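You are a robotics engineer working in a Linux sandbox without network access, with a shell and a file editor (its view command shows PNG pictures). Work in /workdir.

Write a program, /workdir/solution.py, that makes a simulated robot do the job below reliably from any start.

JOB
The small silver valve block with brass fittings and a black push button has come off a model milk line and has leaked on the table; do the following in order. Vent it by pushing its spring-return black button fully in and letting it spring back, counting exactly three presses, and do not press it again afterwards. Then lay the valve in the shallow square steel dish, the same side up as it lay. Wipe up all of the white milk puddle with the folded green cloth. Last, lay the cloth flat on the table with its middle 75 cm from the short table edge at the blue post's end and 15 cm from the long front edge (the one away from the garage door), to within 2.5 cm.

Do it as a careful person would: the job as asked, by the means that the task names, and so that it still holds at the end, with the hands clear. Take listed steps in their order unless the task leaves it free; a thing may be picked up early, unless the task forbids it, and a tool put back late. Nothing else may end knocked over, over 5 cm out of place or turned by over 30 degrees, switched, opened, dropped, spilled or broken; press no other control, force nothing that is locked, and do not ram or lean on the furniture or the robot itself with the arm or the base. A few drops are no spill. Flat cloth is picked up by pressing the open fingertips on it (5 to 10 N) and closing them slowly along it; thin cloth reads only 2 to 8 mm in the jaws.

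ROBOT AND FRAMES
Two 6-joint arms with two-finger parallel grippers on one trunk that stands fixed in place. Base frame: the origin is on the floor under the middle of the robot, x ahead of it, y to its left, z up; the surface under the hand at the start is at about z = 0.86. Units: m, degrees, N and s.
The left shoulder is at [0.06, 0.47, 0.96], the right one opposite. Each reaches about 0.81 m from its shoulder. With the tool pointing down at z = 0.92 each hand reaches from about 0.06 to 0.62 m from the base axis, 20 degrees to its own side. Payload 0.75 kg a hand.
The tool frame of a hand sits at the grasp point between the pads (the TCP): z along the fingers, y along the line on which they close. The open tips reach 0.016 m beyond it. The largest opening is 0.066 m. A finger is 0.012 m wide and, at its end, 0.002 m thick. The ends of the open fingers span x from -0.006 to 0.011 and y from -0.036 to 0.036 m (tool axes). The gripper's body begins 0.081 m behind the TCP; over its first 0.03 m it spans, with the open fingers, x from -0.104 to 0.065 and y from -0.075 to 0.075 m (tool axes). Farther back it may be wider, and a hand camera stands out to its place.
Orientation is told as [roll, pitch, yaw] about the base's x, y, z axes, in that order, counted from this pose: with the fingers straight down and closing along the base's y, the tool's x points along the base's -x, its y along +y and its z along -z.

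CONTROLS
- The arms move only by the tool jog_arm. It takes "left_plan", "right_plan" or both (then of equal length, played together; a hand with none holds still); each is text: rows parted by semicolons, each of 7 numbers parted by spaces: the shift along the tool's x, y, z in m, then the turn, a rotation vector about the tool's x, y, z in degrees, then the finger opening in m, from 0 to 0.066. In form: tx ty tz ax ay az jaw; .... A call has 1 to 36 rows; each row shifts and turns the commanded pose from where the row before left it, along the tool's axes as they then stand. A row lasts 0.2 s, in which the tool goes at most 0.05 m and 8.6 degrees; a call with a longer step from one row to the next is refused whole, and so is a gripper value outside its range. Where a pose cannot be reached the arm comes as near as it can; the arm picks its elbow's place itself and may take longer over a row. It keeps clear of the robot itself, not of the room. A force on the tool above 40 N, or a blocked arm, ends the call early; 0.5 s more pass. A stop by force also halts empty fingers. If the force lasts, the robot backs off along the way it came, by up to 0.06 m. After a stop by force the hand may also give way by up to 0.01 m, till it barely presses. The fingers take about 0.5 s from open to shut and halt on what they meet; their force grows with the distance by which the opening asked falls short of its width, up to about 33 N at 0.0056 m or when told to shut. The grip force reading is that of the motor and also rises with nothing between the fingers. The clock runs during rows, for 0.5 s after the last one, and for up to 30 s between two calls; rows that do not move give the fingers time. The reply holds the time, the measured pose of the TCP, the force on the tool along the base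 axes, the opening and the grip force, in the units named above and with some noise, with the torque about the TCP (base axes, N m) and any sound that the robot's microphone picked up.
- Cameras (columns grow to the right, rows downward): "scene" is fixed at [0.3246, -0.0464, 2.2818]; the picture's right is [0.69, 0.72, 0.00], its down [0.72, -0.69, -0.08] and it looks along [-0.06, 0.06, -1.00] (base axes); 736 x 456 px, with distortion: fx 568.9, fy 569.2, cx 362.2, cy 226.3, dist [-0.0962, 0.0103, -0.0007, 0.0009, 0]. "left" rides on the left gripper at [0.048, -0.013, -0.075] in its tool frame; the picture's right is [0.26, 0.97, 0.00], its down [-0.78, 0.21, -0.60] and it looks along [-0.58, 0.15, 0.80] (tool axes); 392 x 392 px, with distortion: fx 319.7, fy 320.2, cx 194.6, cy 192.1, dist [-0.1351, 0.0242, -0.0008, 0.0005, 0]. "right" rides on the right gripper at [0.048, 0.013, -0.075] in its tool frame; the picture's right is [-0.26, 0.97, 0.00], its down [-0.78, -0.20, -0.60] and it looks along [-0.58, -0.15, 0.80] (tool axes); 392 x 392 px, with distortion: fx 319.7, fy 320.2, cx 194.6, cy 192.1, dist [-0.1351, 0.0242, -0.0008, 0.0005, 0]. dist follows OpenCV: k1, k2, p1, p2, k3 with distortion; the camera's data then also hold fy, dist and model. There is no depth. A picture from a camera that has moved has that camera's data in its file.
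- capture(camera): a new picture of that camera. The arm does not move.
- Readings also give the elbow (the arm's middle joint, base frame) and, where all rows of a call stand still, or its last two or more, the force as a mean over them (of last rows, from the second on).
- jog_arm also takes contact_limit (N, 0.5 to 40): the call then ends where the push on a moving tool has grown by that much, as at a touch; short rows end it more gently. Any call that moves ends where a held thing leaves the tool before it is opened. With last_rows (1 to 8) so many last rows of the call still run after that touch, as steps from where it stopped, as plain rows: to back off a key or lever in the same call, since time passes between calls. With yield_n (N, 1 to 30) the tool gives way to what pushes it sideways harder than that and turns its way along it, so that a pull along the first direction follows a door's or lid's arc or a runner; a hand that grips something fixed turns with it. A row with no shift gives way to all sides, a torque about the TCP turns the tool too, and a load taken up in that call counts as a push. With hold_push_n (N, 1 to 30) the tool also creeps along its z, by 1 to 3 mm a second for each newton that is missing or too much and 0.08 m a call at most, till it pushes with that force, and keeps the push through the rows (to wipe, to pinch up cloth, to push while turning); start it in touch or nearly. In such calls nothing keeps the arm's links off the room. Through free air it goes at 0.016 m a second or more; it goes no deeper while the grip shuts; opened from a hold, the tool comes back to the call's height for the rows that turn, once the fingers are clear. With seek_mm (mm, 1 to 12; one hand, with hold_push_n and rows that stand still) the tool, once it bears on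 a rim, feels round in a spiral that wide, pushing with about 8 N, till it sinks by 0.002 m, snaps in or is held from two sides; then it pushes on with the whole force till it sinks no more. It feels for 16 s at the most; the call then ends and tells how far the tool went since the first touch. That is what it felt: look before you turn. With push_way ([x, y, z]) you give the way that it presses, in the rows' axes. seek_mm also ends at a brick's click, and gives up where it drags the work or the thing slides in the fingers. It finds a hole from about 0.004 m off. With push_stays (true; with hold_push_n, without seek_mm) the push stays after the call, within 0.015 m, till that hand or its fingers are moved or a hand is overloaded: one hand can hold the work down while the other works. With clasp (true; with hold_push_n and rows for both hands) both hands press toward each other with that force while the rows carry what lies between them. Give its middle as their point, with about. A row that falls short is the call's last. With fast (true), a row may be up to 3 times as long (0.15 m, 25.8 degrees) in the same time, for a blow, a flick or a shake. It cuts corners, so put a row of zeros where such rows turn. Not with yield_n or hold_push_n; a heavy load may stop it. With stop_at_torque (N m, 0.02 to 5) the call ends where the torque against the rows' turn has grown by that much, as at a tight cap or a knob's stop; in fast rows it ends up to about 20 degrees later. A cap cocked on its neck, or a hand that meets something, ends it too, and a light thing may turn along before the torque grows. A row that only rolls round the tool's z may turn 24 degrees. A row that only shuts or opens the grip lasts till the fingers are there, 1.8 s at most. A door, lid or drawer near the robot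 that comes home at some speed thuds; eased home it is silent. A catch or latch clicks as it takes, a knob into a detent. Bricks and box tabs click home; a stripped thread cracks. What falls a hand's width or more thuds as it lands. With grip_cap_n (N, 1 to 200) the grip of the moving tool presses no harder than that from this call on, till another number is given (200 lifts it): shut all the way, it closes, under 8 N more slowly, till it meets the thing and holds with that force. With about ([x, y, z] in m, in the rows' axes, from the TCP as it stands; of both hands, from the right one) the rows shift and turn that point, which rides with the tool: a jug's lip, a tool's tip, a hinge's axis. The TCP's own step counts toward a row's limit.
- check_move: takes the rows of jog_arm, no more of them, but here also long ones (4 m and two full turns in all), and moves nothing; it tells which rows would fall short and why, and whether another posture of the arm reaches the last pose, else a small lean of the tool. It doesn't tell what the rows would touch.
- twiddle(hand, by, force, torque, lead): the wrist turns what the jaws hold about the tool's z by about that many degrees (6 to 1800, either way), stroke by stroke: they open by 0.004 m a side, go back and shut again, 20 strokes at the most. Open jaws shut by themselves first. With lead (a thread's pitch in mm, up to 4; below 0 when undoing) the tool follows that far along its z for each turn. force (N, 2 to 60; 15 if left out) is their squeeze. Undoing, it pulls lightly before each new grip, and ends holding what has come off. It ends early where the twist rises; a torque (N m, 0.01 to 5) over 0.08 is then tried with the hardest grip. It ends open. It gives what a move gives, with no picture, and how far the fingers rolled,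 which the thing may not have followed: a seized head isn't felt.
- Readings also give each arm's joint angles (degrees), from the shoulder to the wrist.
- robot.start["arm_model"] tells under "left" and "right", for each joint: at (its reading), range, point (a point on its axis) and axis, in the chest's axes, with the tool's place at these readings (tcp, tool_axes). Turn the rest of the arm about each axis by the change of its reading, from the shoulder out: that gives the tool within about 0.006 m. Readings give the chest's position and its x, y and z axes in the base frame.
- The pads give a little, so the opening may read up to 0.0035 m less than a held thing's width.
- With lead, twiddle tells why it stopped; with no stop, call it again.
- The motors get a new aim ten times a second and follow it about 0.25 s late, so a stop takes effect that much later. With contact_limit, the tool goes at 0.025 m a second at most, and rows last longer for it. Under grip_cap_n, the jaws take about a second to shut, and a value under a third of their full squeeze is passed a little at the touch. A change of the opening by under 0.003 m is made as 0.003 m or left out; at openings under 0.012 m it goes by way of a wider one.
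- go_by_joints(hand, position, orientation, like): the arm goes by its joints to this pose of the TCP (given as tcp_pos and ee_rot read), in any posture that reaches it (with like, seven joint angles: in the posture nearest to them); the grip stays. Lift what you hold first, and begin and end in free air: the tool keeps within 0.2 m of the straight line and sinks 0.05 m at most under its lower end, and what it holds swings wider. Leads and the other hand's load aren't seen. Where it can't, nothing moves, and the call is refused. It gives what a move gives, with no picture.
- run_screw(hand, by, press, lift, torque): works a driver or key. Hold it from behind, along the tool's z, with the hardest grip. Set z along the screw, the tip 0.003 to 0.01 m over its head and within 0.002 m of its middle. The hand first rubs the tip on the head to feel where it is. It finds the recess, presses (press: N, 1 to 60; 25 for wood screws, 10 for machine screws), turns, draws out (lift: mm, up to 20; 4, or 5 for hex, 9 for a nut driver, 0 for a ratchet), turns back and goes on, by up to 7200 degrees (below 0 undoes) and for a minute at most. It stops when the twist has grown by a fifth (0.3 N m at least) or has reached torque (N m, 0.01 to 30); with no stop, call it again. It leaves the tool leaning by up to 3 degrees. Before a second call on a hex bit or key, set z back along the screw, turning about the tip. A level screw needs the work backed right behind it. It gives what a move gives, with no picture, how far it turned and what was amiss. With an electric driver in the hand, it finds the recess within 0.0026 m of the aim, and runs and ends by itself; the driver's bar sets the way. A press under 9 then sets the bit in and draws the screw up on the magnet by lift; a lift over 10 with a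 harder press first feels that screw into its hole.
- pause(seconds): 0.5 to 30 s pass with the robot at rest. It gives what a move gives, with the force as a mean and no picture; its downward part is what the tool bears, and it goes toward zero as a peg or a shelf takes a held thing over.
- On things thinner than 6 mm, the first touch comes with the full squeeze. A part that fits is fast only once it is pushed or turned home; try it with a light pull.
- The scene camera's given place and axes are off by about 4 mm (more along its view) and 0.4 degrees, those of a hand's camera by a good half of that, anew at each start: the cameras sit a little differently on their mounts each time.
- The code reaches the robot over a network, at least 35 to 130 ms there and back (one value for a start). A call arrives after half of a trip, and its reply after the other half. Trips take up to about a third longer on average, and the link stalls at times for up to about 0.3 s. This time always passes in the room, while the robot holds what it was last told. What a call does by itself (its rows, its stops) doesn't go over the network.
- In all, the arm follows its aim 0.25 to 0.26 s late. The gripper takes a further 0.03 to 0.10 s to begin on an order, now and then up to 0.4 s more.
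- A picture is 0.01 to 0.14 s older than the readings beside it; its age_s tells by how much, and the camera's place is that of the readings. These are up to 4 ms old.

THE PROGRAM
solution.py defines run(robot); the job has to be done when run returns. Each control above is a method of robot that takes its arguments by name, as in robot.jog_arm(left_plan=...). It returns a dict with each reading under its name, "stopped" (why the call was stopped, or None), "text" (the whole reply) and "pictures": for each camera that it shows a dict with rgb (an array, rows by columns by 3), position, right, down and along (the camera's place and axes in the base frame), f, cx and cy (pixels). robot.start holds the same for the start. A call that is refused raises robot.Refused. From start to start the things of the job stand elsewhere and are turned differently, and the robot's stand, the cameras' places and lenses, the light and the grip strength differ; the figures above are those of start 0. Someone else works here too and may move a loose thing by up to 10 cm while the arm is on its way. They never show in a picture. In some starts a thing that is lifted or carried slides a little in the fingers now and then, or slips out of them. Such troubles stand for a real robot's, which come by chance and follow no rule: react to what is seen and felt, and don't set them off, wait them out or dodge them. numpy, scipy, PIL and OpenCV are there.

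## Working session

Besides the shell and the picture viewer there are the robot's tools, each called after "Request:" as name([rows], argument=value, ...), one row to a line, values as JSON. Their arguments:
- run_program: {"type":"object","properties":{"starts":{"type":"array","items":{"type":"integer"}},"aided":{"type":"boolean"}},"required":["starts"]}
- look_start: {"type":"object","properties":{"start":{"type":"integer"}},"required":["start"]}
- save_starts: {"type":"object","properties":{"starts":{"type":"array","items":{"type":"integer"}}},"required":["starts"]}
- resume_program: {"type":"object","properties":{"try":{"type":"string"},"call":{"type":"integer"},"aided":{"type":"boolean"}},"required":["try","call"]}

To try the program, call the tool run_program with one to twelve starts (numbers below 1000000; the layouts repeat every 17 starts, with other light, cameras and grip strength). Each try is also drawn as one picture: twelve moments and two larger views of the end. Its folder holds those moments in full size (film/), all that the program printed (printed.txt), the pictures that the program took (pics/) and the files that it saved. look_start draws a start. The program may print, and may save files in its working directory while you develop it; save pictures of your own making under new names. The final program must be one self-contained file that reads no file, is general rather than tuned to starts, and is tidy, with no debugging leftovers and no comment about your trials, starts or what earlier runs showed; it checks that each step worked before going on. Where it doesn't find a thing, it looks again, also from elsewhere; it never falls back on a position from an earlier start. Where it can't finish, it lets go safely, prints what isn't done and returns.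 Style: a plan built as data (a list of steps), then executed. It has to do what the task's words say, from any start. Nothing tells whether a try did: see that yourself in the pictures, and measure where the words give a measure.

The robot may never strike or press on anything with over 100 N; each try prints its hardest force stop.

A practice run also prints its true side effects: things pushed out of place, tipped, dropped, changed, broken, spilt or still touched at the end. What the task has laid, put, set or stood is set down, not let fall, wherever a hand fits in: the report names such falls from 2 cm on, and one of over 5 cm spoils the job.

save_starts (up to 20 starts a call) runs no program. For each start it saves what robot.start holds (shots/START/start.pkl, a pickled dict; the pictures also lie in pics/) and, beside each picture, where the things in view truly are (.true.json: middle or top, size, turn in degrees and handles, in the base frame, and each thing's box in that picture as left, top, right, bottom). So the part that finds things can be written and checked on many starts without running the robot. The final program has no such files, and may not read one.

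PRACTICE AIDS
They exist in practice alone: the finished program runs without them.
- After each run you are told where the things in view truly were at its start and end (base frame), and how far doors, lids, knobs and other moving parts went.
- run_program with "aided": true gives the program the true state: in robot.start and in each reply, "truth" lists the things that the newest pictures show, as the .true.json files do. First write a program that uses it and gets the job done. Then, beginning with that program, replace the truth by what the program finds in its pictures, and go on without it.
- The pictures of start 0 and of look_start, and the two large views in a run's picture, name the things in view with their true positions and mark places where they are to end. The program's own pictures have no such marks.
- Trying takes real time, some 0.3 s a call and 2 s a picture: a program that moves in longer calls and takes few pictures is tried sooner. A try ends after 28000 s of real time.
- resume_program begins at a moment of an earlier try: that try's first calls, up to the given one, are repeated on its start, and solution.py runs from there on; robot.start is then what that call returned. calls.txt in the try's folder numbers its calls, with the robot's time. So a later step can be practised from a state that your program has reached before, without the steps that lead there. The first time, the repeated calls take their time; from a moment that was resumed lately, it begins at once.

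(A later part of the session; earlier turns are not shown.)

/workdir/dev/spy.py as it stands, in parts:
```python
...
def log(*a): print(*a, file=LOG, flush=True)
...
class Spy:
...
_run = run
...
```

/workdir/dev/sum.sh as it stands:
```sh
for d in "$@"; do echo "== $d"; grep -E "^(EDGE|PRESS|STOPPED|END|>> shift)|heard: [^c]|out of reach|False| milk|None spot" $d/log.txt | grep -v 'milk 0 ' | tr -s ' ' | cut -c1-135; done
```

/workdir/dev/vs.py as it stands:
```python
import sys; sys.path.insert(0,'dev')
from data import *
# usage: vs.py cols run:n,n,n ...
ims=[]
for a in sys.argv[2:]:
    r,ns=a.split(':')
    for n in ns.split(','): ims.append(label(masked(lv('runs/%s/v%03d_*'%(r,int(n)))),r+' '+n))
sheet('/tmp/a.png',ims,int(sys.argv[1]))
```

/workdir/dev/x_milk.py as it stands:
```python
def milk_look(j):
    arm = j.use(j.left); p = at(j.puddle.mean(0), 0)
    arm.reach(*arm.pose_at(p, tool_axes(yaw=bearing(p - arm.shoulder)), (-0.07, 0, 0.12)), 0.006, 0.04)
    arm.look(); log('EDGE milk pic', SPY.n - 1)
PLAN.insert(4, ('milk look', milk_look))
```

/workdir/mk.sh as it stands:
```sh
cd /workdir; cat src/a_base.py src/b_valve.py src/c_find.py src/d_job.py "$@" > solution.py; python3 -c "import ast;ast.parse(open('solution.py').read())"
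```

Request:
run_program(starts=[15,22,14,12,2,3,4,16], aided=true)

```text
start 15: the program crashed; ended at 47 s after 33 calls; force stops 0; side effects: folded cloth was laid on the spill, not wiped over it; picture: runs/015_start15/film.png
truly, at the start (base frame, m): black valve button middle [0.388, 0.064, 0.876], slid to -0.0 (shut 0.0, open 0.004); push-button air valve middle [0.424, 0.058, 0.874], turned -92.0 degrees; weigh dish top [0.272, 0.247, 0.864], turned 4.0 degrees; folded cleaning cloth middle [0.317, -0.254, 0.87], turned 80.0 degrees; table front strip top [0.325, -0.22, 0.86], turned -90.0 degrees; square weighing dish middle [0.272, 0.247, 0.866], turned 4.0 degrees; steel spur gear middle [0.525, -0.355, 0.874], turned -90.0 degrees; set-screw shaft collar middle [0.5, -0.43, 0.867], turned -90.0 degrees; bearing inner ring middle [0.621, 0.213, 0.892], turned to 0.0 degrees (shut 0.0, open 360.0); scrubbing brush middle [0.615, -0.365, 0.877], turned -8.0 degrees; black pillow block bearing middle [0.623, 0.213, 0.893], turned -90.0 degrees; dark v-belt sheave middle [0.605, 0.352, 0.872], turned -90.0 degrees; push-type grease gun middle [0.621, -0.455, 0.879], turned 2.0 degrees; polished stepped shaft middle [0.672, 0.327, 0.873], turned -90.0 degrees; stainless tank lid middle [0.75, -0.082, 0.891], turned -90.0 degrees
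truly, at the end (base frame, m): black valve button middle [0.388, 0.064, 0.876], slid to -0.0 (shut 0.0, open 0.004); push-button air valve middle [0.424, 0.058, 0.874], turned -92.0 degrees; weigh dish top [0.272, 0.247, 0.864], turned 4.0 degrees; folded cleaning cloth middle [0.317, -0.254, 0.87], turned 80.0 degrees; table front strip top [0.325, -0.22, 0.86], turned -90.0 degrees; square weighing dish middle [0.272, 0.247, 0.866], turned 4.0 degrees; bearing inner ring middle [0.621, 0.213, 0.892], turned to 0.0 degrees (shut 0.0, open 360.0); black pillow block bearing middle [0.623, 0.213, 0.893], turned -90.0 degrees; brass terminal plate middle [0.769, 0.029, 0.894], turned -90.0 degrees; stainless tank lid middle [0.75, -0.082, 0.891], turned -90.0 degrees; dark v-belt sheave middle [0.605, 0.352, 0.872], turned -90.0 degrees; corroded stub shaft middle [0.765, 0.139, 0.874], turned -90.0 degrees; polished stepped shaft middle [0.672, 0.327, 0.873], turned -90.0 degrees; steel spur gear middle [0.525, -0.355, 0.874], turned -90.0 degrees; short puller jaw middle [0.749, 0.303, 0.868], turned to -0.0 degrees (shut -4.0, open 45.0); long puller jaw middle [0.728, 0.335, 0.868], turned to -0.0 degrees (shut -4.0, open 45.0)
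truly, parts that move: black valve button slides from 0 (shut) to 4 (open) mm: -0 at the start, -0 to -0 on the way, -0 at the end; bearing inner ring turns from 0 (shut) to 360 (open) degrees: 0 at the start, 0 to 0 on the way, 0 at the end; short puller jaw turns from -4 (shut) to 45 (open) degrees: -0 at the start, -0 to -0 on the way, -0 at the end; long puller jaw turns from -4 (shut) to 45 (open) degrees: -0 at the start, -0 to -0 on the way, -0 at the end
Done: look over the table.
Traceback (most recent call last):
  File "solution.py", line 1058, in run
    SPY = Spy(robot); _run(SPY); log('END', SPY.last['t'], 'clicks', JOB.left.clicks, JOB.right.clicks, verdict()); print('t', SPY.last['t'], 'clicks', JOB.left.clicks)
                      ~~~~^^^^^
  File "solution.py", line 971, in run
    step(job)
    ~~~~^^^^^
  File "solution.py", line 778, in vent
    moved = not self.close_in(SQUEEZE, choosy=not moved)
                ~~~~~~~~~~~~~^^^^^^^^^^^^^^^^^^^^^^^^^^^
  File "solution.py", line 1010, in h
    r = g(*a, **k); f(r, *a, **k); return r
                    ~^^^^^^^^^^^^
TypeError: <lambda>() got an unexpected keyword argument 'choosy'

start 22: the program crashed; ended at 47 s after 31 calls; force stops 0; side effects: folded cloth was laid on the spill, not wiped over it; picture: runs/015_start22/film.png
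truly, at the start (base frame, m): black valve button middle [0.43, 0.096, 0.876], slid to -0.0 (shut 0.0, open 0.004); push-button air valve middle [0.404, 0.121, 0.874], turned 54.0 degrees; weigh dish top [0.277, 0.357, 0.864], turned -87.0 degrees; folded cleaning cloth middle [0.289, -0.296, 0.87], turned 76.0 degrees; table front strip top [0.325, -0.17, 0.86], turned -90.0 degrees; steel spur gear middle [0.525, -0.305, 0.874], turned -90.0 degrees; set-screw shaft collar middle [0.5, -0.38, 0.867], turned -90.0 degrees; scrubbing brush middle [0.615, -0.315, 0.877], turned -8.0 degrees; split coupling cover middle [0.61, 0.526, 0.892], turned -90.0 degrees; push-type grease gun middle [0.621, -0.405, 0.879], turned 2.0 degrees; tin with rust-guard oil middle [0.515, -0.495, 0.882], turned -90.0 degrees; square weighing dish middle [0.277, 0.357, 0.866], turned -87.0 degrees
truly, at the end (base frame, m): black valve button middle [0.43, 0.096, 0.876], slid to -0.0 (shut 0.0, open 0.004); push-button air valve middle [0.404, 0.121, 0.874], turned 54.0 degrees; folded cleaning cloth middle [0.289, -0.296, 0.87], turned 76.0 degrees; table front strip top [0.325, -0.17, 0.86], turned -90.0 degrees; bearing inner ring middle [0.621, 0.263, 0.892], turned to 0.0 degrees (shut 0.0, open 360.0); black pillow block bearing middle [0.623, 0.263, 0.893], turned -90.0 degrees; square weighing dish middle [0.277, 0.357, 0.866], turned -87.0 degrees; dark v-belt sheave middle [0.605, 0.402, 0.872], turned -90.0 degrees; brass terminal plate middle [0.769, 0.079, 0.894], turned -90.0 degrees; corroded stub shaft middle [0.765, 0.189, 0.874], turned -90.0 degrees; polished stepped shaft middle [0.672, 0.377, 0.873], turned -90.0 degrees; stainless tank lid middle [0.75, -0.032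, 0.891], turned -90.0 degrees; flanged bronze bush middle [0.812, 0.066, 0.896], turned -82.0 degrees; short puller jaw middle [0.749, 0.353, 0.868], turned to -0.0 degrees (shut -4.0, open 45.0); long puller jaw middle [0.728, 0.385, 0.868], turned to -0.0 degrees (shut -4.0, open 45.0); clevis pin middle [0.837, 0.039, 0.891], turned -104.0 degrees
truly, parts that move: black valve button slides from 0 (shut) to 4 (open) mm: -0 at the start, -0 to -0 on the way, -0 at the end; bearing inner ring turns from 0 (shut) to 360 (open) degrees: 0 at the start, 0 to 0 on the way, 0 at the end; short puller jaw turns from -4 (shut) to 45 (open) degrees: -0 at the start, -0 to -0 on the way, -0 at the end; long puller jaw turns from -4 (shut) to 45 (open) degrees: -0 at the start, -0 to -0 on the way, -0 at the end
Done: look over the table.
Traceback (most recent call last):
  File "solution.py", line 1058, in run
    SPY = Spy(robot); _run(SPY); log('END', SPY.last['t'], 'clicks', JOB.left.clicks, JOB.right.clicks, verdict()); print('t', SPY.last['t'], 'clicks', JOB.left.clicks)
                      ~~~~^^^^^
  File "solution.py", line 971, in run
    step(job)
    ~~~~^^^^^
  File "solution.py", line 778, in vent
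    moved = not self.close_in(SQUEEZE, choosy=not moved)
                ~~~~~~~~~~~~~^^^^^^^^^^^^^^^^^^^^^^^^^^^
  File "solution.py", line 1010, in h
    r = g(*a, **k); f(r, *a, **k); return r
                    ~^^^^^^^^^^^^
TypeError: <lambda>() got an unexpected keyword argument 'choosy'

start 14: the program crashed; ended at 31 s after 13 calls; force stops 0; side effects: folded cloth was laid on the spill, not wiped over it; picture: runs/015_start14/film.png
truly, at the start (base frame, m): black valve button middle [0.262, 0.052, 0.876], slid to -0.0 (shut 0.0, open 0.004); push-button air valve middle [0.234, 0.074, 0.874], turned 60.0 degrees; weigh dish top [0.25, 0.221, 0.864], turned 0.0 degrees; folded cleaning cloth middle [0.325, -0.217, 0.87], turned 162.0 degrees; table front strip top [0.325, -0.17, 0.86], turned -90.0 degrees; square weighing dish middle [0.25, 0.221, 0.866], turned 0.0 degrees; bearing inner ring middle [0.621, 0.263, 0.892], turned to 0.0 degrees (shut 0.0, open 360.0); black pillow block bearing middle [0.623, 0.263, 0.893], turned -90.0 degrees; steel spur gear middle [0.525, -0.305, 0.874], turned -90.0 degrees; set-screw shaft collar middle [0.5, -0.38, 0.867], turned -90.0 degrees; dark v-belt sheave middle [0.605, 0.402, 0.872], turned -90.0 degrees
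truly, at the end (base frame, m): black valve button middle [0.262, 0.052, 0.876], slid to -0.0 (shut 0.0, open 0.004); push-button air valve middle [0.234, 0.074, 0.874], turned 60.0 degrees; weigh dish top [0.25, 0.221, 0.864], turned 0.0 degrees; folded cleaning cloth middle [0.325, -0.217, 0.87], turned 162.0 degrees; table front strip top [0.325, -0.17, 0.86], turned -90.0 degrees; square weighing dish middle [0.25, 0.221, 0.866], turned 0.0 degrees; bearing inner ring middle [0.621, 0.263, 0.892], turned to 0.0 degrees (shut 0.0, open 360.0); black pillow block bearing middle [0.623, 0.263, 0.893], turned -90.0 degrees
truly, parts that move: black valve button slides from 0 (shut) to 4 (open) mm: -0 at the start, -0 to -0 on the way, -0 at the end; bearing inner ring turns from 0 (shut) to 360 (open) degrees: 0 at the start, 0 to 0 on the way, 0 at the end
Done: look over the table.
Traceback (most recent call last):
  File "solution.py", line 1058, in run
    SPY = Spy(robot); _run(SPY); log('END', SPY.last['t'], 'clicks', JOB.left.clicks, JOB.right.clicks, verdict()); print('t', SPY.last['t'], 'clicks', JOB.left.clicks)
                      ~~~~^^^^^
  File "solution.py", line 971, in run
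    step(job)
    ~~~~^^^^^
  File "solution.py", line 778, in vent
    moved = not self.close_in(SQUEEZE, choosy=not moved)
                ~~~~~~~~~~~~~^^^^^^^^^^^^^^^^^^^^^^^^^^^
  File "solution.py", line 1010, in h
    r = g(*a, **k); f(r, *a, **k); return r
                    ~^^^^^^^^^^^^
TypeError: <lambda>() got an unexpected keyword argument 'choosy'

start 12: the program crashed; ended at 29 s after 13 calls; force stops 0; side effects: folded cloth was laid on the spill, not wiped over it; picture: runs/015_start12/film.png
truly, at the start (base frame, m): black valve button middle [0.261, 0.129, 0.876], slid to -0.0 (shut 0.0, open 0.004); push-button air valve middle [0.225, 0.136, 0.874], turned 88.0 degrees; weigh dish top [0.315, 0.311, 0.864], turned 26.0 degrees; folded cleaning cloth middle [0.326, -0.266, 0.87], turned 171.0 degrees; table front strip top [0.325, -0.12, 0.86], turned -90.0 degrees; square weighing dish middle [0.315, 0.311, 0.866], turned 26.0 degrees; steel spur gear middle [0.525, -0.255, 0.874], turned -90.0 degrees; bearing inner ring middle [0.621, 0.313, 0.892], turned to 0.0 degrees (shut 0.0, open 360.0); black pillow block bearing middle [0.623, 0.313, 0.893], turned -90.0 degrees; set-screw shaft collar middle [0.5, -0.33, 0.867], turned -90.0 degrees; scrubbing brush middle [0.615, -0.265, 0.877], turned -8.0 degrees; dark v-belt sheave middle [0.604, 0.452, 0.872], turned -90.0 degrees; polished stepped shaft middle [0.672, 0.427, 0.873], turned -90.0 degrees; push-type grease gun middle [0.622, -0.355, 0.879], turned 2.0 degrees; corroded stub shaft middle [0.765, 0.239, 0.874], turned -90.0 degrees; brass terminal plate middle [0.769, 0.13, 0.894], turned -90.0 degrees
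truly, at the end (base frame, m): black valve button middle [0.261, 0.129, 0.876], slid to -0.0 (shut 0.0, open 0.004); push-button air valve middle [0.225, 0.136, 0.874], turned 88.0 degrees; folded cleaning cloth middle [0.326, -0.266, 0.87], turned 171.0 degrees; table front strip top [0.325, -0.12, 0.86], turned -90.0 degrees; square weighing dish middle [0.315, 0.311, 0.866], turned 26.0 degrees; bearing inner ring middle [0.621, 0.313, 0.892], turned to 0.0 degrees (shut 0.0, open 360.0); black pillow block bearing middle [0.623, 0.313, 0.893], turned -90.0 degrees
truly, parts that move: black valve button slides from 0 (shut) to 4 (open) mm: -0 at the start, -0 to -0 on the way, -0 at the end; bearing inner ring turns from 0 (shut) to 360 (open) degrees: 0 at the start, 0 to 0 on the way, 0 at the end
Done: look over the table.
Traceback (most recent call last):
  File "solution.py", line 1058, in run
    SPY = Spy(robot); _run(SPY); log('END', SPY.last['t'], 'clicks', JOB.left.clicks, JOB.right.clicks, verdict()); print('t', SPY.last['t'], 'clicks', JOB.left.clicks)
                      ~~~~^^^^^
  File "solution.py", line 971, in run
    step(job)
    ~~~~^^^^^
  File "solution.py", line 778, in vent
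    moved = not self.close_in(SQUEEZE, choosy=not moved)
                ~~~~~~~~~~~~~^^^^^^^^^^^^^^^^^^^^^^^^^^^
  File "solution.py", line 1010, in h
    r = g(*a, **k); f(r, *a, **k); return r
                    ~^^^^^^^^^^^^
TypeError: <lambda>() got an unexpected keyword argument 'choosy'

start 2: the program crashed; ended at 34 s after 20 calls; force stops 0; side effects: folded cloth was laid on the spill, not wiped over it; picture: runs/015_start2/film.png
truly, at the start (base frame, m): black valve button middle [0.356, 0.156, 0.876], slid to -0.0 (shut 0.0, open 0.004); push-button air valve middle [0.386, 0.138, 0.874], turned -114.0 degrees; weigh dish top [0.349, 0.378, 0.864], turned 97.0 degrees; folded cleaning cloth middle [0.272, -0.272, 0.87], turned -49.0 degrees; table front strip top [0.325, -0.17, 0.86], turned -90.0 degrees; square weighing dish middle [0.349, 0.378, 0.866], turned 97.0 degrees; steel spur gear middle [0.525, -0.305, 0.874], turned -90.0 degrees; bearing inner ring middle [0.621, 0.263, 0.892], turned to 0.0 degrees (shut 0.0, open 360.0); set-screw shaft collar middle [0.5, -0.38, 0.867], turned -90.0 degrees; black pillow block bearing middle [0.623, 0.263, 0.893], turned -90.0 degrees; scrubbing brush middle [0.615, -0.315, 0.877], turned -8.0 degrees; dark v-belt sheave middle [0.605, 0.402, 0.872], turned -90.0 degrees; push-type grease gun middle [0.621, -0.405, 0.879], turned 2.0 degrees; stainless tank lid middle [0.75, -0.032, 0.891], turned -90.0 degrees; polished stepped shaft middle [0.672, 0.377, 0.873], turned -90.0 degrees
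truly, at the end (base frame, m): black valve button middle [0.356, 0.156, 0.876], slid to -0.0 (shut 0.0, open 0.004); push-button air valve middle [0.386, 0.138, 0.874], turned -114.0 degrees; weigh dish top [0.349, 0.378, 0.864], turned 97.0 degrees; folded cleaning cloth middle [0.272, -0.272, 0.87], turned -49.0 degrees; table front strip top [0.325, -0.17, 0.86], turned -90.0 degrees; square weighing dish middle [0.349, 0.378, 0.866], turned 97.0 degrees; bearing inner ring middle [0.621, 0.263, 0.892], turned to 0.0 degrees (shut 0.0, open 360.0); black pillow block bearing middle [0.623, 0.263, 0.893], turned -90.0 degrees; dark v-belt sheave middle [0.605, 0.402, 0.872], turned -90.0 degrees; polished stepped shaft middle [0.672, 0.377, 0.873], turned -90.0 degrees; brass terminal plate middle [0.769, 0.079, 0.894], turned -90.0 degrees; corroded stub shaft middle [0.765, 0.189, 0.874], turned -90.0 degrees; stainless tank lid middle [0.75, -0.032, 0.891], turned -90.0 degrees; long puller jaw middle [0.728, 0.385, 0.868], turned to -0.0 degrees (shut -4.0, open 45.0); short puller jaw middle [0.749, 0.353, 0.868], turned to -0.0 degrees (shut -4.0, open 45.0)
truly, parts that move: black valve button slides from 0 (shut) to 4 (open) mm: -0 at the start, -0 to -0 on the way, -0 at the end; bearing inner ring turns from 0 (shut) to 360 (open) degrees: 0 at the start, 0 to 0 on the way, 0 at the end; short puller jaw turns from -4 (shut) to 45 (open) degrees: -0 at the start, -0 to -0 on the way, -0 at the end; long puller jaw turns from -4 (shut) to 45 (open) degrees: -0 at the start, -0 to -0 on the way, -0 at the end
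Done: look over the table.
Traceback (most recent call last):
  File "solution.py", line 1058, in run
    SPY = Spy(robot); _run(SPY); log('END', SPY.last['t'], 'clicks', JOB.left.clicks, JOB.right.clicks, verdict()); print('t', SPY.last['t'], 'clicks', JOB.left.clicks)
                      ~~~~^^^^^
  File "solution.py", line 971, in run
    step(job)
    ~~~~^^^^^
  File "solution.py", line 778, in vent
    moved = not self.close_in(SQUEEZE, choosy=not moved)
                ~~~~~~~~~~~~~^^^^^^^^^^^^^^^^^^^^^^^^^^^
  File "solution.py", line 1010, in h
    r = g(*a, **k); f(r, *a, **k); return r
                    ~^^^^^^^^^^^^
TypeError: <lambda>() got an unexpected keyword argument 'choosy'

start 3: the program crashed; ended at 40 s after 21 calls; force stops 0; side effects: folded cloth was laid on the spill, not wiped over it; picture: runs/015_start3/film.png
truly, at the start (base frame, m): black valve button middle [0.235, 0.04, 0.876], slid to -0.0 (shut 0.0, open 0.004); push-button air valve middle [0.249, 0.073, 0.874], turned -15.0 degrees; weigh dish top [0.4, 0.301, 0.864], turned -176.0 degrees; folded cleaning cloth middle [0.342, -0.203, 0.87], turned -125.0 degrees; table front strip top [0.325, -0.17, 0.86], turned -90.0 degrees; square weighing dish middle [0.4, 0.301, 0.866], turned -176.0 degrees; bearing inner ring middle [0.621, 0.263, 0.892], turned to 0.0 degrees (shut 0.0, open 360.0); steel spur gear middle [0.525, -0.305, 0.874], turned -90.0 degrees; black pillow block bearing middle [0.623, 0.263, 0.893], turned -90.0 degrees; set-screw shaft collar middle [0.5, -0.38, 0.867], turned -90.0 degrees; scrubbing brush middle [0.615, -0.315, 0.877], turned -8.0 degrees; dark v-belt sheave middle [0.604, 0.402, 0.872], turned -90.0 degrees
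truly, at the end (base frame, m): black valve button middle [0.235, 0.04, 0.876], slid to -0.0 (shut 0.0, open 0.004); push-button air valve middle [0.249, 0.073, 0.874], turned -15.0 degrees; weigh dish top [0.4, 0.301, 0.864], turned -176.0 degrees; folded cleaning cloth middle [0.342, -0.203, 0.87], turned -125.0 degrees; table front strip top [0.325, -0.17, 0.86], turned -90.0 degrees; square weighing dish middle [0.4, 0.301, 0.866], turned -176.0 degrees; bearing inner ring middle [0.621, 0.263, 0.892], turned to 0.0 degrees (shut 0.0, open 360.0); black pillow block bearing middle [0.623, 0.263, 0.893], turned -90.0 degrees; steel spur gear middle [0.525, -0.305, 0.874], turned -90.0 degrees
truly, parts that move: black valve button slides from 0 (shut) to 4 (open) mm: -0 at the start, -0 to -0 on the way, -0 at the end; bearing inner ring turns from 0 (shut) to 360 (open) degrees: 0 at the start, 0 to 0 on the way, 0 at the end
Done: look over the table.
Traceback (most recent call last):
  File "solution.py", line 1058, in run
    SPY = Spy(robot); _run(SPY); log('END', SPY.last['t'], 'clicks', JOB.left.clicks, JOB.right.clicks, verdict()); print('t', SPY.last['t'], 'clicks', JOB.left.clicks)
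                      ~~~~^^^^^
  File "solution.py", line 971, in run
    step(job)
    ~~~~^^^^^
  File "solution.py", line 778, in vent
    moved = not self.close_in(SQUEEZE, choosy=not moved)
                ~~~~~~~~~~~~~^^^^^^^^^^^^^^^^^^^^^^^^^^^
  File "solution.py", line 1010, in h
    r = g(*a, **k); f(r, *a, **k); return r
                    ~^^^^^^^^^^^^
TypeError: <lambda>() got an unexpected keyword argument 'choosy'

start 4: the program crashed; ended at 44 s after 24 calls; force stops 0; side effects: folded cloth was laid on the spill, not wiped over it; picture: runs/015_start4/film.png
truly, at the start (base frame, m): black valve button middle [0.288, 0.068, 0.876], slid to -0.0 (shut 0.0, open 0.004); push-button air valve middle [0.305, 0.1, 0.874], turned -20.0 degrees; weigh dish top [0.321, 0.321, 0.864], turned 174.0 degrees; folded cleaning cloth middle [0.321, -0.264, 0.87], turned 110.0 degrees; table front strip top [0.325, -0.22, 0.86], turned -90.0 degrees; square weighing dish middle [0.321, 0.321, 0.866], turned 174.0 degrees; steel spur gear middle [0.525, -0.355, 0.874], turned -90.0 degrees; set-screw shaft collar middle [0.5, -0.43, 0.867], turned -90.0 degrees; scrubbing brush middle [0.615, -0.365, 0.877], turned -8.0 degrees; bearing inner ring middle [0.621, 0.213, 0.892], turned to 0.0 degrees (shut 0.0, open 360.0); black pillow block bearing middle [0.623, 0.213, 0.893], turned -90.0 degrees
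truly, at the end (base frame, m): black valve button middle [0.288, 0.068, 0.876], slid to -0.0 (shut 0.0, open 0.004); push-button air valve middle [0.305, 0.1, 0.874], turned -20.0 degrees; weigh dish top [0.321, 0.321, 0.864], turned 174.0 degrees; folded cleaning cloth middle [0.321, -0.264, 0.87], turned 110.0 degrees; table front strip top [0.325, -0.22, 0.86], turned -90.0 degrees; square weighing dish middle [0.321, 0.321, 0.866], turned 174.0 degrees; bearing inner ring middle [0.621, 0.213, 0.892], turned to 0.0 degrees (shut 0.0, open 360.0); black pillow block bearing middle [0.623, 0.213, 0.893], turned -90.0 degrees; dark v-belt sheave middle [0.604, 0.352, 0.872], turned -90.0 degrees; polished stepped shaft middle [0.672, 0.327, 0.873], turned -90.0 degrees
truly, parts that move: black valve button slides from 0 (shut) to 4 (open) mm: -0 at the start, -0 to -0 on the way, -0 at the end; bearing inner ring turns from 0 (shut) to 360 (open) degrees: 0 at the start, 0 to 0 on the way, 0 at the end
Done: look over the table.
Traceback (most recent call last):
  File "solution.py", line 1058, in run
    SPY = Spy(robot); _run(SPY); log('END', SPY.last['t'], 'clicks', JOB.left.clicks, JOB.right.clicks, verdict()); print('t', SPY.last['t'], 'clicks', JOB.left.clicks)
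                      ~~~~^^^^^
  File "solution.py", line 971, in run
    step(job)
    ~~~~^^^^^
  File "solution.py", line 778, in vent
    moved = not self.close_in(SQUEEZE, choosy=not moved)
                ~~~~~~~~~~~~~^^^^^^^^^^^^^^^^^^^^^^^^^^^
  File "solution.py", line 1010, in h
    r = g(*a, **k); f(r, *a, **k); return r
                    ~^^^^^^^^^^^^
TypeError: <lambda>() got an unexpected keyword argument 'choosy'

start 16: the program crashed; ended at 42 s after 26 calls; force stops 0; side effects: folded cloth was laid on the spill, not wiped over it; picture: runs/015_start16/film.png
truly, at the start (base frame, m): black valve button middle [0.431, 0.052, 0.876], slid to -0.0 (shut 0.0, open 0.004); push-button air valve middle [0.402, 0.072, 0.874], turned 64.0 degrees; weigh dish top [0.323, 0.228, 0.864], turned 29.0 degrees; folded cleaning cloth middle [0.402, -0.273, 0.87], turned 177.0 degrees; table front strip top [0.375, -0.22, 0.86], turned -90.0 degrees; square weighing dish middle [0.323, 0.228, 0.866], turned 29.0 degrees; bearing inner ring middle [0.671, 0.213, 0.892], turned to 0.0 degrees (shut 0.0, open 360.0); black pillow block bearing middle [0.673, 0.213, 0.893], turned -90.0 degrees; steel spur gear middle [0.575, -0.355, 0.874], turned -90.0 degrees; dark v-belt sheave middle [0.655, 0.352, 0.872], turned -90.0 degrees
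truly, at the end (base frame, m): black valve button middle [0.431, 0.052, 0.876], slid to -0.0 (shut 0.0, open 0.004); push-button air valve middle [0.402, 0.072, 0.874], turned 64.0 degrees; weigh dish top [0.323, 0.228, 0.864], turned 29.0 degrees; folded cleaning cloth middle [0.402, -0.273, 0.87], turned 177.0 degrees; table front strip top [0.375, -0.22, 0.86], turned -90.0 degrees; square weighing dish middle [0.323, 0.228, 0.866], turned 29.0 degrees; bearing inner ring middle [0.671, 0.213, 0.892], turned to 0.0 degrees (shut 0.0, open 360.0); black pillow block bearing middle [0.673, 0.213, 0.893], turned -90.0 degrees; dark v-belt sheave middle [0.655, 0.352, 0.872], turned -90.0 degrees; polished stepped shaft middle [0.722, 0.327, 0.873], turned -90.0 degrees; corroded stub shaft middle [0.815, 0.139, 0.874], turned -90.0 degrees; stainless tank lid middle [0.8, -0.082, 0.891], turned -90.0 degrees; long puller jaw middle [0.778, 0.335, 0.868], turned to -0.0 degrees (shut -4.0, open 45.0)
truly, parts that move: black valve button slides from 0 (shut) to 4 (open) mm: -0 at the start, -0 to -0 on the way, -0 at the end; bearing inner ring turns from 0 (shut) to 360 (open) degrees: 0 at the start, 0 to 0 on the way, 0 at the end; long puller jaw turns from -4 (shut) to 45 (open) degrees: -0 at the start, -0 to -0 on the way, -0 at the end; short puller jaw turns from -4 (shut) to 45 (open) degrees: -0 at the start, -0 to -0 on the way, -0 at the end
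Done: look over the table.
Traceback (most recent call last):
  File "solution.py", line 1058, in run
    SPY = Spy(robot); _run(SPY); log('END', SPY.last['t'], 'clicks', JOB.left.clicks, JOB.right.clicks, verdict()); print('t', SPY.last['t'], 'clicks', JOB.left.clicks)
                      ~~~~^^^^^
  File "solution.py", line 971, in run
    step(job)
    ~~~~^^^^^
  File "solution.py", line 778, in vent
    moved = not self.close_in(SQUEEZE, choosy=not moved)
                ~~~~~~~~~~~~~^^^^^^^^^^^^^^^^^^^^^^^^^^^
  File "solution.py", line 1010, in h
    r = g(*a, **k); f(r, *a, **k); return r
                    ~^^^^^^^^^^^^
TypeError: <lambda>() got an unexpected keyword argument 'choosy'
```

```bash
cd /workdir && python3 - <<'E'
f='dev/spy.py'; s=open(f).read()
s=s.replace("r = g(*a, **k); f(r, *a, **k); return r","""r = g(*a, **k)
        try: f(r, *a, *k.values())
        except Exception as e: log('SPYERR', name, e)
        return r""")
s=s.replace("SPY = Spy(robot); _run(SPY); log(","""SPY = Spy(robot)
    try: _run(SPY)
    except Exception:
        import traceback; log(traceback.format_exc()); print('CRASH')
    log(""")
open(f,'w').write(s)
E
sh mk.sh dev/spy.py dev/x_milk.py; python3 -m pyflakes solution.py 2>&1 | head
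```

```text
python3.13: No module named pyflakes
```

Request:
run_program(starts=[15,22,14,16], aided=true)

```text
start 15: the program ran to its end; ended at 374 s after 251 calls; force stops 0; side effects: none; picture: runs/016_start15/film.png
truly, at the start (base frame, m): black valve button middle [0.388, 0.064, 0.876], slid to -0.0 (shut 0.0, open 0.004); push-button air valve middle [0.424, 0.058, 0.874], turned -92.0 degrees; weigh dish top [0.272, 0.247, 0.864], turned 4.0 degrees; folded cleaning cloth middle [0.317, -0.254, 0.87], turned 80.0 degrees; table front strip top [0.325, -0.22, 0.86], turned -90.0 degrees; square weighing dish middle [0.272, 0.247, 0.866], turned 4.0 degrees; steel spur gear middle [0.525, -0.355, 0.874], turned -90.0 degrees; set-screw shaft collar middle [0.5, -0.43, 0.867], turned -90.0 degrees; bearing inner ring middle [0.621, 0.213, 0.892], turned to 0.0 degrees (shut 0.0, open 360.0); scrubbing brush middle [0.615, -0.365, 0.877], turned -8.0 degrees; black pillow block bearing middle [0.623, 0.213, 0.893], turned -90.0 degrees; dark v-belt sheave middle [0.605, 0.352, 0.872], turned -90.0 degrees; push-type grease gun middle [0.621, -0.455, 0.879], turned 2.0 degrees; polished stepped shaft middle [0.672, 0.327, 0.873], turned -90.0 degrees; stainless tank lid middle [0.75, -0.082, 0.891], turned -90.0 degrees
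truly, at the end (base frame, m): black valve button middle [0.242, 0.263, 0.88], slid to -0.0 (shut 0.0, open 0.004); push-button air valve middle [0.266, 0.237, 0.878], turned -129.0 degrees; weigh dish top [0.273, 0.246, 0.864], turned 4.0 degrees; folded cleaning cloth middle [0.346, -0.179, 0.87], turned 90.0 degrees; table front strip top [0.325, -0.22, 0.86], turned -90.0 degrees
truly, parts that move: black valve button slides from 0 (shut) to 4 (open) mm: -0 at the start, -0 to 4 on the way, -0 at the end; bearing inner ring turns from 0 (shut) to 360 (open) degrees: 0 at the start, 0 to 0 on the way, 0 at the end; short puller jaw turns from -4 (shut) to 45 (open) degrees: -0 at the start, -0 to -0 on the way, -0 at the end; long puller jaw turns from -4 (shut) to 45 (open) degrees: -0 at the start, -0 to -0 on the way, -0 at the end
Done: look over the table.
Done: press the button three times.
Done: lay the valve in the dish.
Done: wipe up the milk.
Done: milk look.
Done: lay the cloth in its place.
t 373.7 clicks 3

start 22: the program ran to its end; ended at 324 s after 200 calls; force stops 0; side effects: none; picture: runs/016_start22/film.png
truly, at the start (base frame, m): black valve button middle [0.43, 0.096, 0.876], slid to -0.0 (shut 0.0, open 0.004); push-button air valve middle [0.404, 0.121, 0.874], turned 54.0 degrees; weigh dish top [0.277, 0.357, 0.864], turned -87.0 degrees; folded cleaning cloth middle [0.289, -0.296, 0.87], turned 76.0 degrees; table front strip top [0.325, -0.17, 0.86], turned -90.0 degrees; steel spur gear middle [0.525, -0.305, 0.874], turned -90.0 degrees; set-screw shaft collar middle [0.5, -0.38, 0.867], turned -90.0 degrees; scrubbing brush middle [0.615, -0.315, 0.877], turned -8.0 degrees; split coupling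 cover middle [0.61, 0.526, 0.892], turned -90.0 degrees; push-type grease gun middle [0.621, -0.405, 0.879], turned 2.0 degrees; tin with rust-guard oil middle [0.515, -0.495, 0.882], turned -90.0 degrees; square weighing dish middle [0.277, 0.357, 0.866], turned -87.0 degrees
truly, at the end (base frame, m): black valve button middle [0.295, 0.34, 0.88], slid to -0.0 (shut 0.0, open 0.004); push-button air valve middle [0.273, 0.367, 0.878], turned 48.0 degrees; weigh dish top [0.271, 0.362, 0.864], turned -87.0 degrees; folded cleaning cloth middle [0.348, -0.14, 0.87], turned 89.0 degrees; table front strip top [0.325, -0.17, 0.86], turned -90.0 degrees
truly, parts that move: black valve button slides from 0 (shut) to 4 (open) mm: -0 at the start, -0 to 4 on the way, -0 at the end; bearing inner ring turns from 0 (shut) to 360 (open) degrees: 0 at the start, 0 to 0 on the way, 0 at the end; short puller jaw turns from -4 (shut) to 45 (open) degrees: -0 at the start, -0 to -0 on the way, -0 at the end; long puller jaw turns from -4 (shut) to 45 (open) degrees: -0 at the start, -0 to -0 on the way, -0 at the end
Done: look over the table.
Done: press the button three times.
Done: lay the valve in the dish.
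Done: wipe up the milk.
Done: milk look.
Done: lay the cloth in its place.
t 324.3 clicks 3

start 14: the program ran to its end; ended at 384 s after 219 calls; force stops 0; side effects: none; picture: runs/016_start14/film.png
truly, at the start (base frame, m): black valve button middle [0.262, 0.052, 0.876], slid to -0.0 (shut 0.0, open 0.004); push-button air valve middle [0.234, 0.074, 0.874], turned 60.0 degrees; weigh dish top [0.25, 0.221, 0.864], turned 0.0 degrees; folded cleaning cloth middle [0.325, -0.217, 0.87], turned 162.0 degrees; table front strip top [0.325, -0.17, 0.86], turned -90.0 degrees; square weighing dish middle [0.25, 0.221, 0.866], turned 0.0 degrees; bearing inner ring middle [0.621, 0.263, 0.892], turned to 0.0 degrees (shut 0.0, open 360.0); black pillow block bearing middle [0.623, 0.263, 0.893], turned -90.0 degrees; steel spur gear middle [0.525, -0.305, 0.874], turned -90.0 degrees; set-screw shaft collar middle [0.5, -0.38, 0.867], turned -90.0 degrees; dark v-belt sheave middle [0.605, 0.402, 0.872], turned -90.0 degrees
truly, at the end (base frame, m): black valve button middle [0.277, 0.189, 0.88], slid to -0.0 (shut 0.0, open 0.004); push-button air valve middle [0.258, 0.22, 0.878], turned 40.0 degrees; weigh dish top [0.254, 0.217, 0.864], turned 0.0 degrees; folded cleaning cloth middle [0.342, -0.129, 0.87], turned 178.0 degrees; table front strip top [0.325, -0.17, 0.86], turned -90.0 degrees
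truly, parts that move: black valve button slides from 0 (shut) to 4 (open) mm: -0 at the start, -0 to 4 on the way, -0 at the end; bearing inner ring turns from 0 (shut) to 360 (open) degrees: 0 at the start, 0 to 0 on the way, 0 at the end; grease gun nozzle slides from 0 (shut) to 14 (open) mm: -0 at the start, -0 to -0 on the way, -0 at the end
Done: look over the table.
Done: press the button three times.
Done: lay the valve in the dish.
Done: wipe up the milk.
Done: milk look.
Done: lay the cloth in its place.
t 384.1 clicks 3

start 16: the program ran to its end; ended at 288 s after 168 calls; force stops 0; side effects: none; picture: runs/016_start16/film.png
truly, at the start (base frame, m): black valve button middle [0.431, 0.052, 0.876], slid to -0.0 (shut 0.0, open 0.004); push-button air valve middle [0.402, 0.072, 0.874], turned 64.0 degrees; weigh dish top [0.323, 0.228, 0.864], turned 29.0 degrees; folded cleaning cloth middle [0.402, -0.273, 0.87], turned 177.0 degrees; table front strip top [0.375, -0.22, 0.86], turned -90.0 degrees; square weighing dish middle [0.323, 0.228, 0.866], turned 29.0 degrees; bearing inner ring middle [0.671, 0.213, 0.892], turned to 0.0 degrees (shut 0.0, open 360.0); black pillow block bearing middle [0.673, 0.213, 0.893], turned -90.0 degrees; steel spur gear middle [0.575, -0.355, 0.874], turned -90.0 degrees; dark v-belt sheave middle [0.655, 0.352, 0.872], turned -90.0 degrees
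truly, at the end (base frame, m): black valve button middle [0.353, 0.231, 0.88], slid to -0.0 (shut 0.0, open 0.004); push-button air valve middle [0.319, 0.243, 0.878], turned 80.0 degrees; weigh dish top [0.32, 0.236, 0.864], turned 30.0 degrees; folded cleaning cloth middle [0.391, -0.183, 0.87], turned 179.0 degrees; table front strip top [0.375, -0.22, 0.86], turned -90.0 degrees
truly, parts that move: black valve button slides from 0 (shut) to 4 (open) mm: -0 at the start, -0 to 4 on the way, -0 at the end; bearing inner ring turns from 0 (shut) to 360 (open) degrees: 0 at the start, 0 to 0 on the way, 0 at the end; long puller jaw turns from -4 (shut) to 45 (open) degrees: -0 at the start, -0 to -0 on the way, -0 at the end; short puller jaw turns from -4 (shut) to 45 (open) degrees: -0 at the start, -0 to -0 on the way, -0 at the end; grease gun nozzle slides from 0 (shut) to 14 (open) mm: -0 at the start, -0 to -0 on the way, -0 at the end
Done: look over the table.
Done: press the button three times.
Done: lay the valve in the dish.
Done: wipe up the milk.
Done: milk look.
Done: lay the cloth in its place.
t 288.1 clicks 3
```

```bash
cd /workdir && sh dev/sum.sh runs/016_*; for s in 22 16; do awk '/>> carry_over/{p=1} /in_dish/{p=0} p' runs/016_start$s/log.txt | tr -s ' ' | cut -c1-150 | sed 's/ q .*//' ; done
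```

```text
== runs/016_start14
<< lies_handy False
<< close_in False
>> shift_valve 30.4
PRESS 1 looks 10 pad [40.1 22. 8.7] [ 1. 0.2 -109.1] w (0.0492, 32.3) drift [-5. 0.] -13 pic 9
PRESS 1 looks 4 pad [41.2 22. 7.3] [ -0.4 -0.6 -108.9] w (0.0492, 32.1) drift [-5. -0.] -12 pic 13
PRESS 1 looks 4 pad [41.4 21.7 7.3] [ 0.9 -0.4 -108.8] w (0.0492, 32.2) drift [-4. -1.] -13 pic 17
STOPPED 166.7 stopped in row 6 (left hand): the held thing left the tool; the commanded pose is now the measured one
<< pick_up_valve False
<< valve_is_in_dish False
 milk 38 [(5, [0.324, 0.157])]
EDGE milk pic 39
END 384.1 clicks 3 0 ('cloth', [2.0, 1.0], 'valve', 44, 0.878, 0)
== runs/016_start15
PRESS 1 looks 6 pad [40.8 23.4 9. ] [ -0.1 0.2 -109.1] w (0.0486, 31.9) drift [-3. 0.] -15 pic 5
PRESS 1 looks 7 pad [40.5 22.4 8.4] [ -0.1 0.2 -109.1] w (0.0485, 31.5) drift [-6. 3.] -14 pic 12
<< lies_handy False
<< close_in False
>> shift_valve 99.5
PRESS 1 looks 12 pad [40.8 23.2 7.5] [ 0.4 -0.1 -108.9] w (0.0476, 30.9) drift [-7. 3.] -18 pic 24
 milk 39 []
EDGE milk pic 40
END 373.7 clicks 3 0 ('cloth', [6.0, 1.0], 'valve', 48, 0.878, 0)
== runs/016_start16
PRESS 1 looks 4 pad [40.1 22.9 9.9] [ -0.4 -0.2 -108.9] w (0.05, 23.9) drift [-7. 2.] -12 pic 3
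PRESS 1 looks 4 pad [40. 22. 6.4] [ -0.8 -0.4 -109.1] w (0.0504, 23.4) drift [-7. 0.] -12 pic 7
PRESS 1 looks 5 pad [39.9 22.6 6.5] [ 0.3 -0.6 -108.7] w (0.05, 24.0) drift [-5. 0.] -9 pic 12
 milk 24 []
EDGE milk pic 25
END 288.1 clicks 3 0 ('cloth', [1.0, -3.0], 'valve', 47, 0.878, 0)
== runs/016_start22
PRESS 1 looks 6 pad [41.3 21.4 9. ] [ 0.3 0.1 -109.1] w (0.049, 31.6) drift [-4. -1.] -13 pic 5
PRESS 1 looks 6 pad [40.7 22.2 6.2] [ -0.5 -0.3 -108.6] w (0.0493, 32.1) drift [-5. 0.] -11 pic 11
PRESS 1 looks 6 pad [40.8 21.6 5.6] [ -0.7 -0.2 -109.1] w (0.0501, 33.0) drift [-5. -0.] -12 pic 17
 milk 32 []
EDGE milk pic 33
END 324.3 clicks 3 0 ('cloth', [8.0, -10.0], 'valve', 44, 0.878, 0)
>> carry_over_dish 150.0
 mv l 155.2 n 23 push None [258.1 333.9 932.2] [-3.7 -1.8 47.2] lag [-1. 0.1 4.4] F [10.6 -8.3 -2.4] w 0.03 31.6
 mv l 156.8 n 5 push None [254.4 339.3 915.7] [-3.2 -0.7 48. ] lag [-0.4 -0.7 -1.7] F [ 0. -1.4 5.5] w 0.03 31.9
 mv l 158.1 n 4 push None [254.7 339.4 904.2] [-1.1 -0.4 48. ] lag [-0.1 -1.6 -0.3] F [-1.7 2.8 1.3] w 0.03 32.6
 valve 25 True [273. 355. 899.] [ -0.3 1.4 -41.8] stroke 0 match 0.93 pad [ 17.7 -28. 4.8] [-2.6 -0.7 89.8] ([0.285, 0.357, 0.898], 47.0, 5, -0.0) w 0
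 dishfit 25 (array([0.268 , 0.3565, 0.8562]), array([-0.8, 0.9, 2.8]), '0.73') spot 0.67 [0.2744 0.354 0.86 ] [[0.277, 0.357, 0.866], -87.0]
 mv l 160.1 n 4 push None [249.8 342.4 898.1] [-1.6 0.7 47.4] lag [-0.2 -1.8 3.6] F [12. -7.6 -2.3] w 0.03 31.7
 valve 26 True [269. 357. 892.] [ -1. -0.1 -42.4] stroke 0 match 0.93 pad [ 18. -28.3 5.5] [-1.4 -0.3 89.7] ([0.28, 0.36, 0.891], 46.0, 4, -0.0) w 0.0
 dishfit 26 (array([0.2696, 0.3569, 0.8536]), array([0.9, 3.5, 4.8]), '0.70') spot 0.73 [0.268 0.3565 0.8562] [[0.277, 0.357, 0.866], -87.0]
>> let_go 160.1
 mv l 162.3 n 5 push None [251.9 341.9 887.1] [-3. 0.5 47.4] lag [-2.3 -1.3 -2. ] F [ 2.1 -2.2 8.1] w 0.03 32.0
 mv l 163.7 n 4 push None [251.7 340.4 882.1] [-2.8 0.5 47.4] lag [-4.6 0.6 -6.8] F [-1.1 -0.4 22.1] w 0.03 32.1
 mv l 164.7 n 2 push None [251.8 340.5 881.7] [-2.7 0.5 47.3] lag [ -7.1 2.4 -11.2] F [-8.4 2.6 29.9] w 0.03 32.4
 mv l 166.2 n 5 push None [242.2 347.2 883. ] [ 1. 1.1 47.5] lag [ 2.5 -4.3 5.1] F [-4.3 4.3 -7.7] w 0.03 32.2
 mv l 168.2 n 7 push None [243. 346.4 884.1] [ 0.9 1.1 47.5] lag [ 1.7 -3.5 4. ] F [-4.7 3. -5.5] w 0.0437 0.0
 mv l 170.0 n 6 push None [241.8 345.1 931. ] [ 1.6 1.3 47.6] lag [ 2.9 -2.2 7. ] F [ 1.8 1.1 -9.7] w 0.0437 0.0
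 mv l 171.3 n 3 push None [241.9 344.7 932.3] [ 1.2 1.2 47.5] lag [ 2.8 -1.8 5.7] F [ 5.7 -2.7 -5.5] w 0.0658 0.1
 mv l 172.5 n 3 push None [241.9 344.7 932.3] [ 1.2 1.2 47.5] lag [ 2.8 -1.8 5.7] F [ 4.7 -2.3 -5.9] w 0.0658 0.1
 mv l 174.1 n 5 push None [234.4 332.1 989. ] [ 0.4 -0.1 47.3] lag [ 2.6 -0.9 7.4] F [ 1.9 0.5 -10.3] w 0.0658 0.0
 valve 27 True [252. 359. 881.] [ -8.4 2.4 -42.1] stroke 0 match 0.87 pad [ 22.1 -52.1 102.1] [-1.9 -8.5 89.4] ([0.273, 0.367, 0.878], 48.0, 0, -0.0) 
 dishspot 27 (array([0.2576, 0.3557, 0.86 ]), 3, 0.39)
 dishfit 27 (array([0.2554, 0.3573, 0.8589]), array([-1.8, 6.2, 3.4]), '0.71') spot 0.39 [0.2576 0.3557 0.86 ] [[0.271, 0.362, 0.866], -87.0]
>> carry_over_dish 122.0
 mv l 125.6 n 15 push None [313.1 201.7 919.4] [-0.3 0. 75.9] lag [0.4 2.5 5.4] F [ 11.6 -12.4 -2. ] w 0.0304 24.4
 mv l 127.1 n 5 push None [310.4 206.9 910.5] [ 0.4 0.8 76.3] lag [1.1 2.4 2.4] F [ 9.4 -9.5 -0.5] w 0.0304 24.0
 mv l 128.5 n 4 push None [311.5 206.1 910.6] [ 0.4 1.4 75.8] lag [ 0.7 3.1 -4.7] F [ 0.5 -2.8 2.5] w 0.0304 23.6
 mv l 129.8 n 4 push None [312.3 206.5 904.4] [ 0.6 1.2 76.2] lag [-0.5 3.4 -5.6] F [ 2.1 -2.4 4.8] w 0.0304 24.0
 valve 18 True [322. 228. 900.] [ -0.3 0.7 -14.6] stroke 0 match 0.91 pad [ 18.3 -27.1 3.6] [ 0. 0.9 90.8] ([0.325, 0.235, 0.897], 79.0, 0, -0.0) w 0.
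 dishfit 18 (array([0.3236, 0.2236, 0.8561]), array([-1.8, 2.1, 26.4]), '0.65') spot 0.64 [0.3206 0.2282 0.86 ] [[0.323, 0.228, 0.866], 29.0]
>> let_go 129.8
 mv l 132.3 n 6 push None [313.5 205.4 884.2] [ 0.3 1.4 76.3] lag [-1.7 4.5 -9.9] F [ 1.2 -2.2 10.7] w 0.0304 23.8
 mv l 133.6 n 4 push None [313.6 203.6 879.9] [ 0. 1.5 76.2] lag [ -3.1 7.6 -14.2] F [ 4.2 -4.5 22.2] w 0.0304 23.3
 mv l 134.6 n 2 push None [313.5 203.6 879.9] [-0.1 1.7 76.2] lag [ -4.3 10.7 -18.4] F [ 2.8 -6. 21.9] w 0.0304 23.8
 mv l 136.3 n 6 push None [305.2 213.8 881. ] [ 3.2 -0.3 76.1] lag [4. 0.5 4.9] F [-3.2 3.5 -8.5] w 0.0304 23.1
 mv l 138.5 n 7 push None [305.4 214.5 881.3] [ 3.2 -0.5 76. ] lag [ 3.8 -0.2 4.6] F [-0.1 0.6 -4.7] w 0.044 0.1
 mv l 140.2 n 6 push None [306.9 215.3 931.3] [ 3.4 -0.6 75.9] lag [ 2.3 -1. 7.3] F [-1.4 -0.3 -8.7] w 0.044 0.1
 mv l 141.6 n 3 push None [306.9 215.1 932. ] [ 3.3 -0.6 75.9] lag [ 2.3 -0.8 6.6] F [ -0.9 -0.3 -10. ] w 0.066 0.1
 mv l 142.7 n 3 push None [306.9 215.1 932. ] [ 3.3 -0.6 75.9] lag [ 2.3 -0.8 6.6] F [-1.5 0.6 -8.3] w 0.066 0.1
 mv l 144.3 n 5 push None [306.4 196.2 991.3] [ 0.1 0.2 76. ] lag [ 0.7 -0.5 7. ] F [-0.8 1. -9.2] w 0.066 0.1
 valve 19 True [318. 238. 881.] [ -1.1 -0.3 -13.3] stroke 0 match 0.84 pad [ 20.4 -49.2 109.7] [ 0.5 -0.9 89.3] ([0.319, 0.243, 0.878], 80.0, 0, -0.0)
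 dishspot 19 (array([0.324, 0.242, 0.86 ]), 27, 0.44)
 dishfit 19 (array([0.3234, 0.236 , 0.8657]), array([-0.1, -1.4, 26.8]), '0.85') spot 0.44 [0.324 0.242 0.86 ] [[0.32, 0.236, 0.866], 30.0]
```

```bash
cd /workdir && python3 dev/vs.py 2 016_start14:39 016_start15:40 016_start16:25 016_start22:33 && python3 - <<'E'
import cv2; a=cv2.imread('/tmp/a.png'); cv2.imwrite('/tmp/a.png',cv2.resize(a,None,fx=1.3,fy=1.3,interpolation=cv2.INTER_CUBIC))
E
```

```text
(no output)
```

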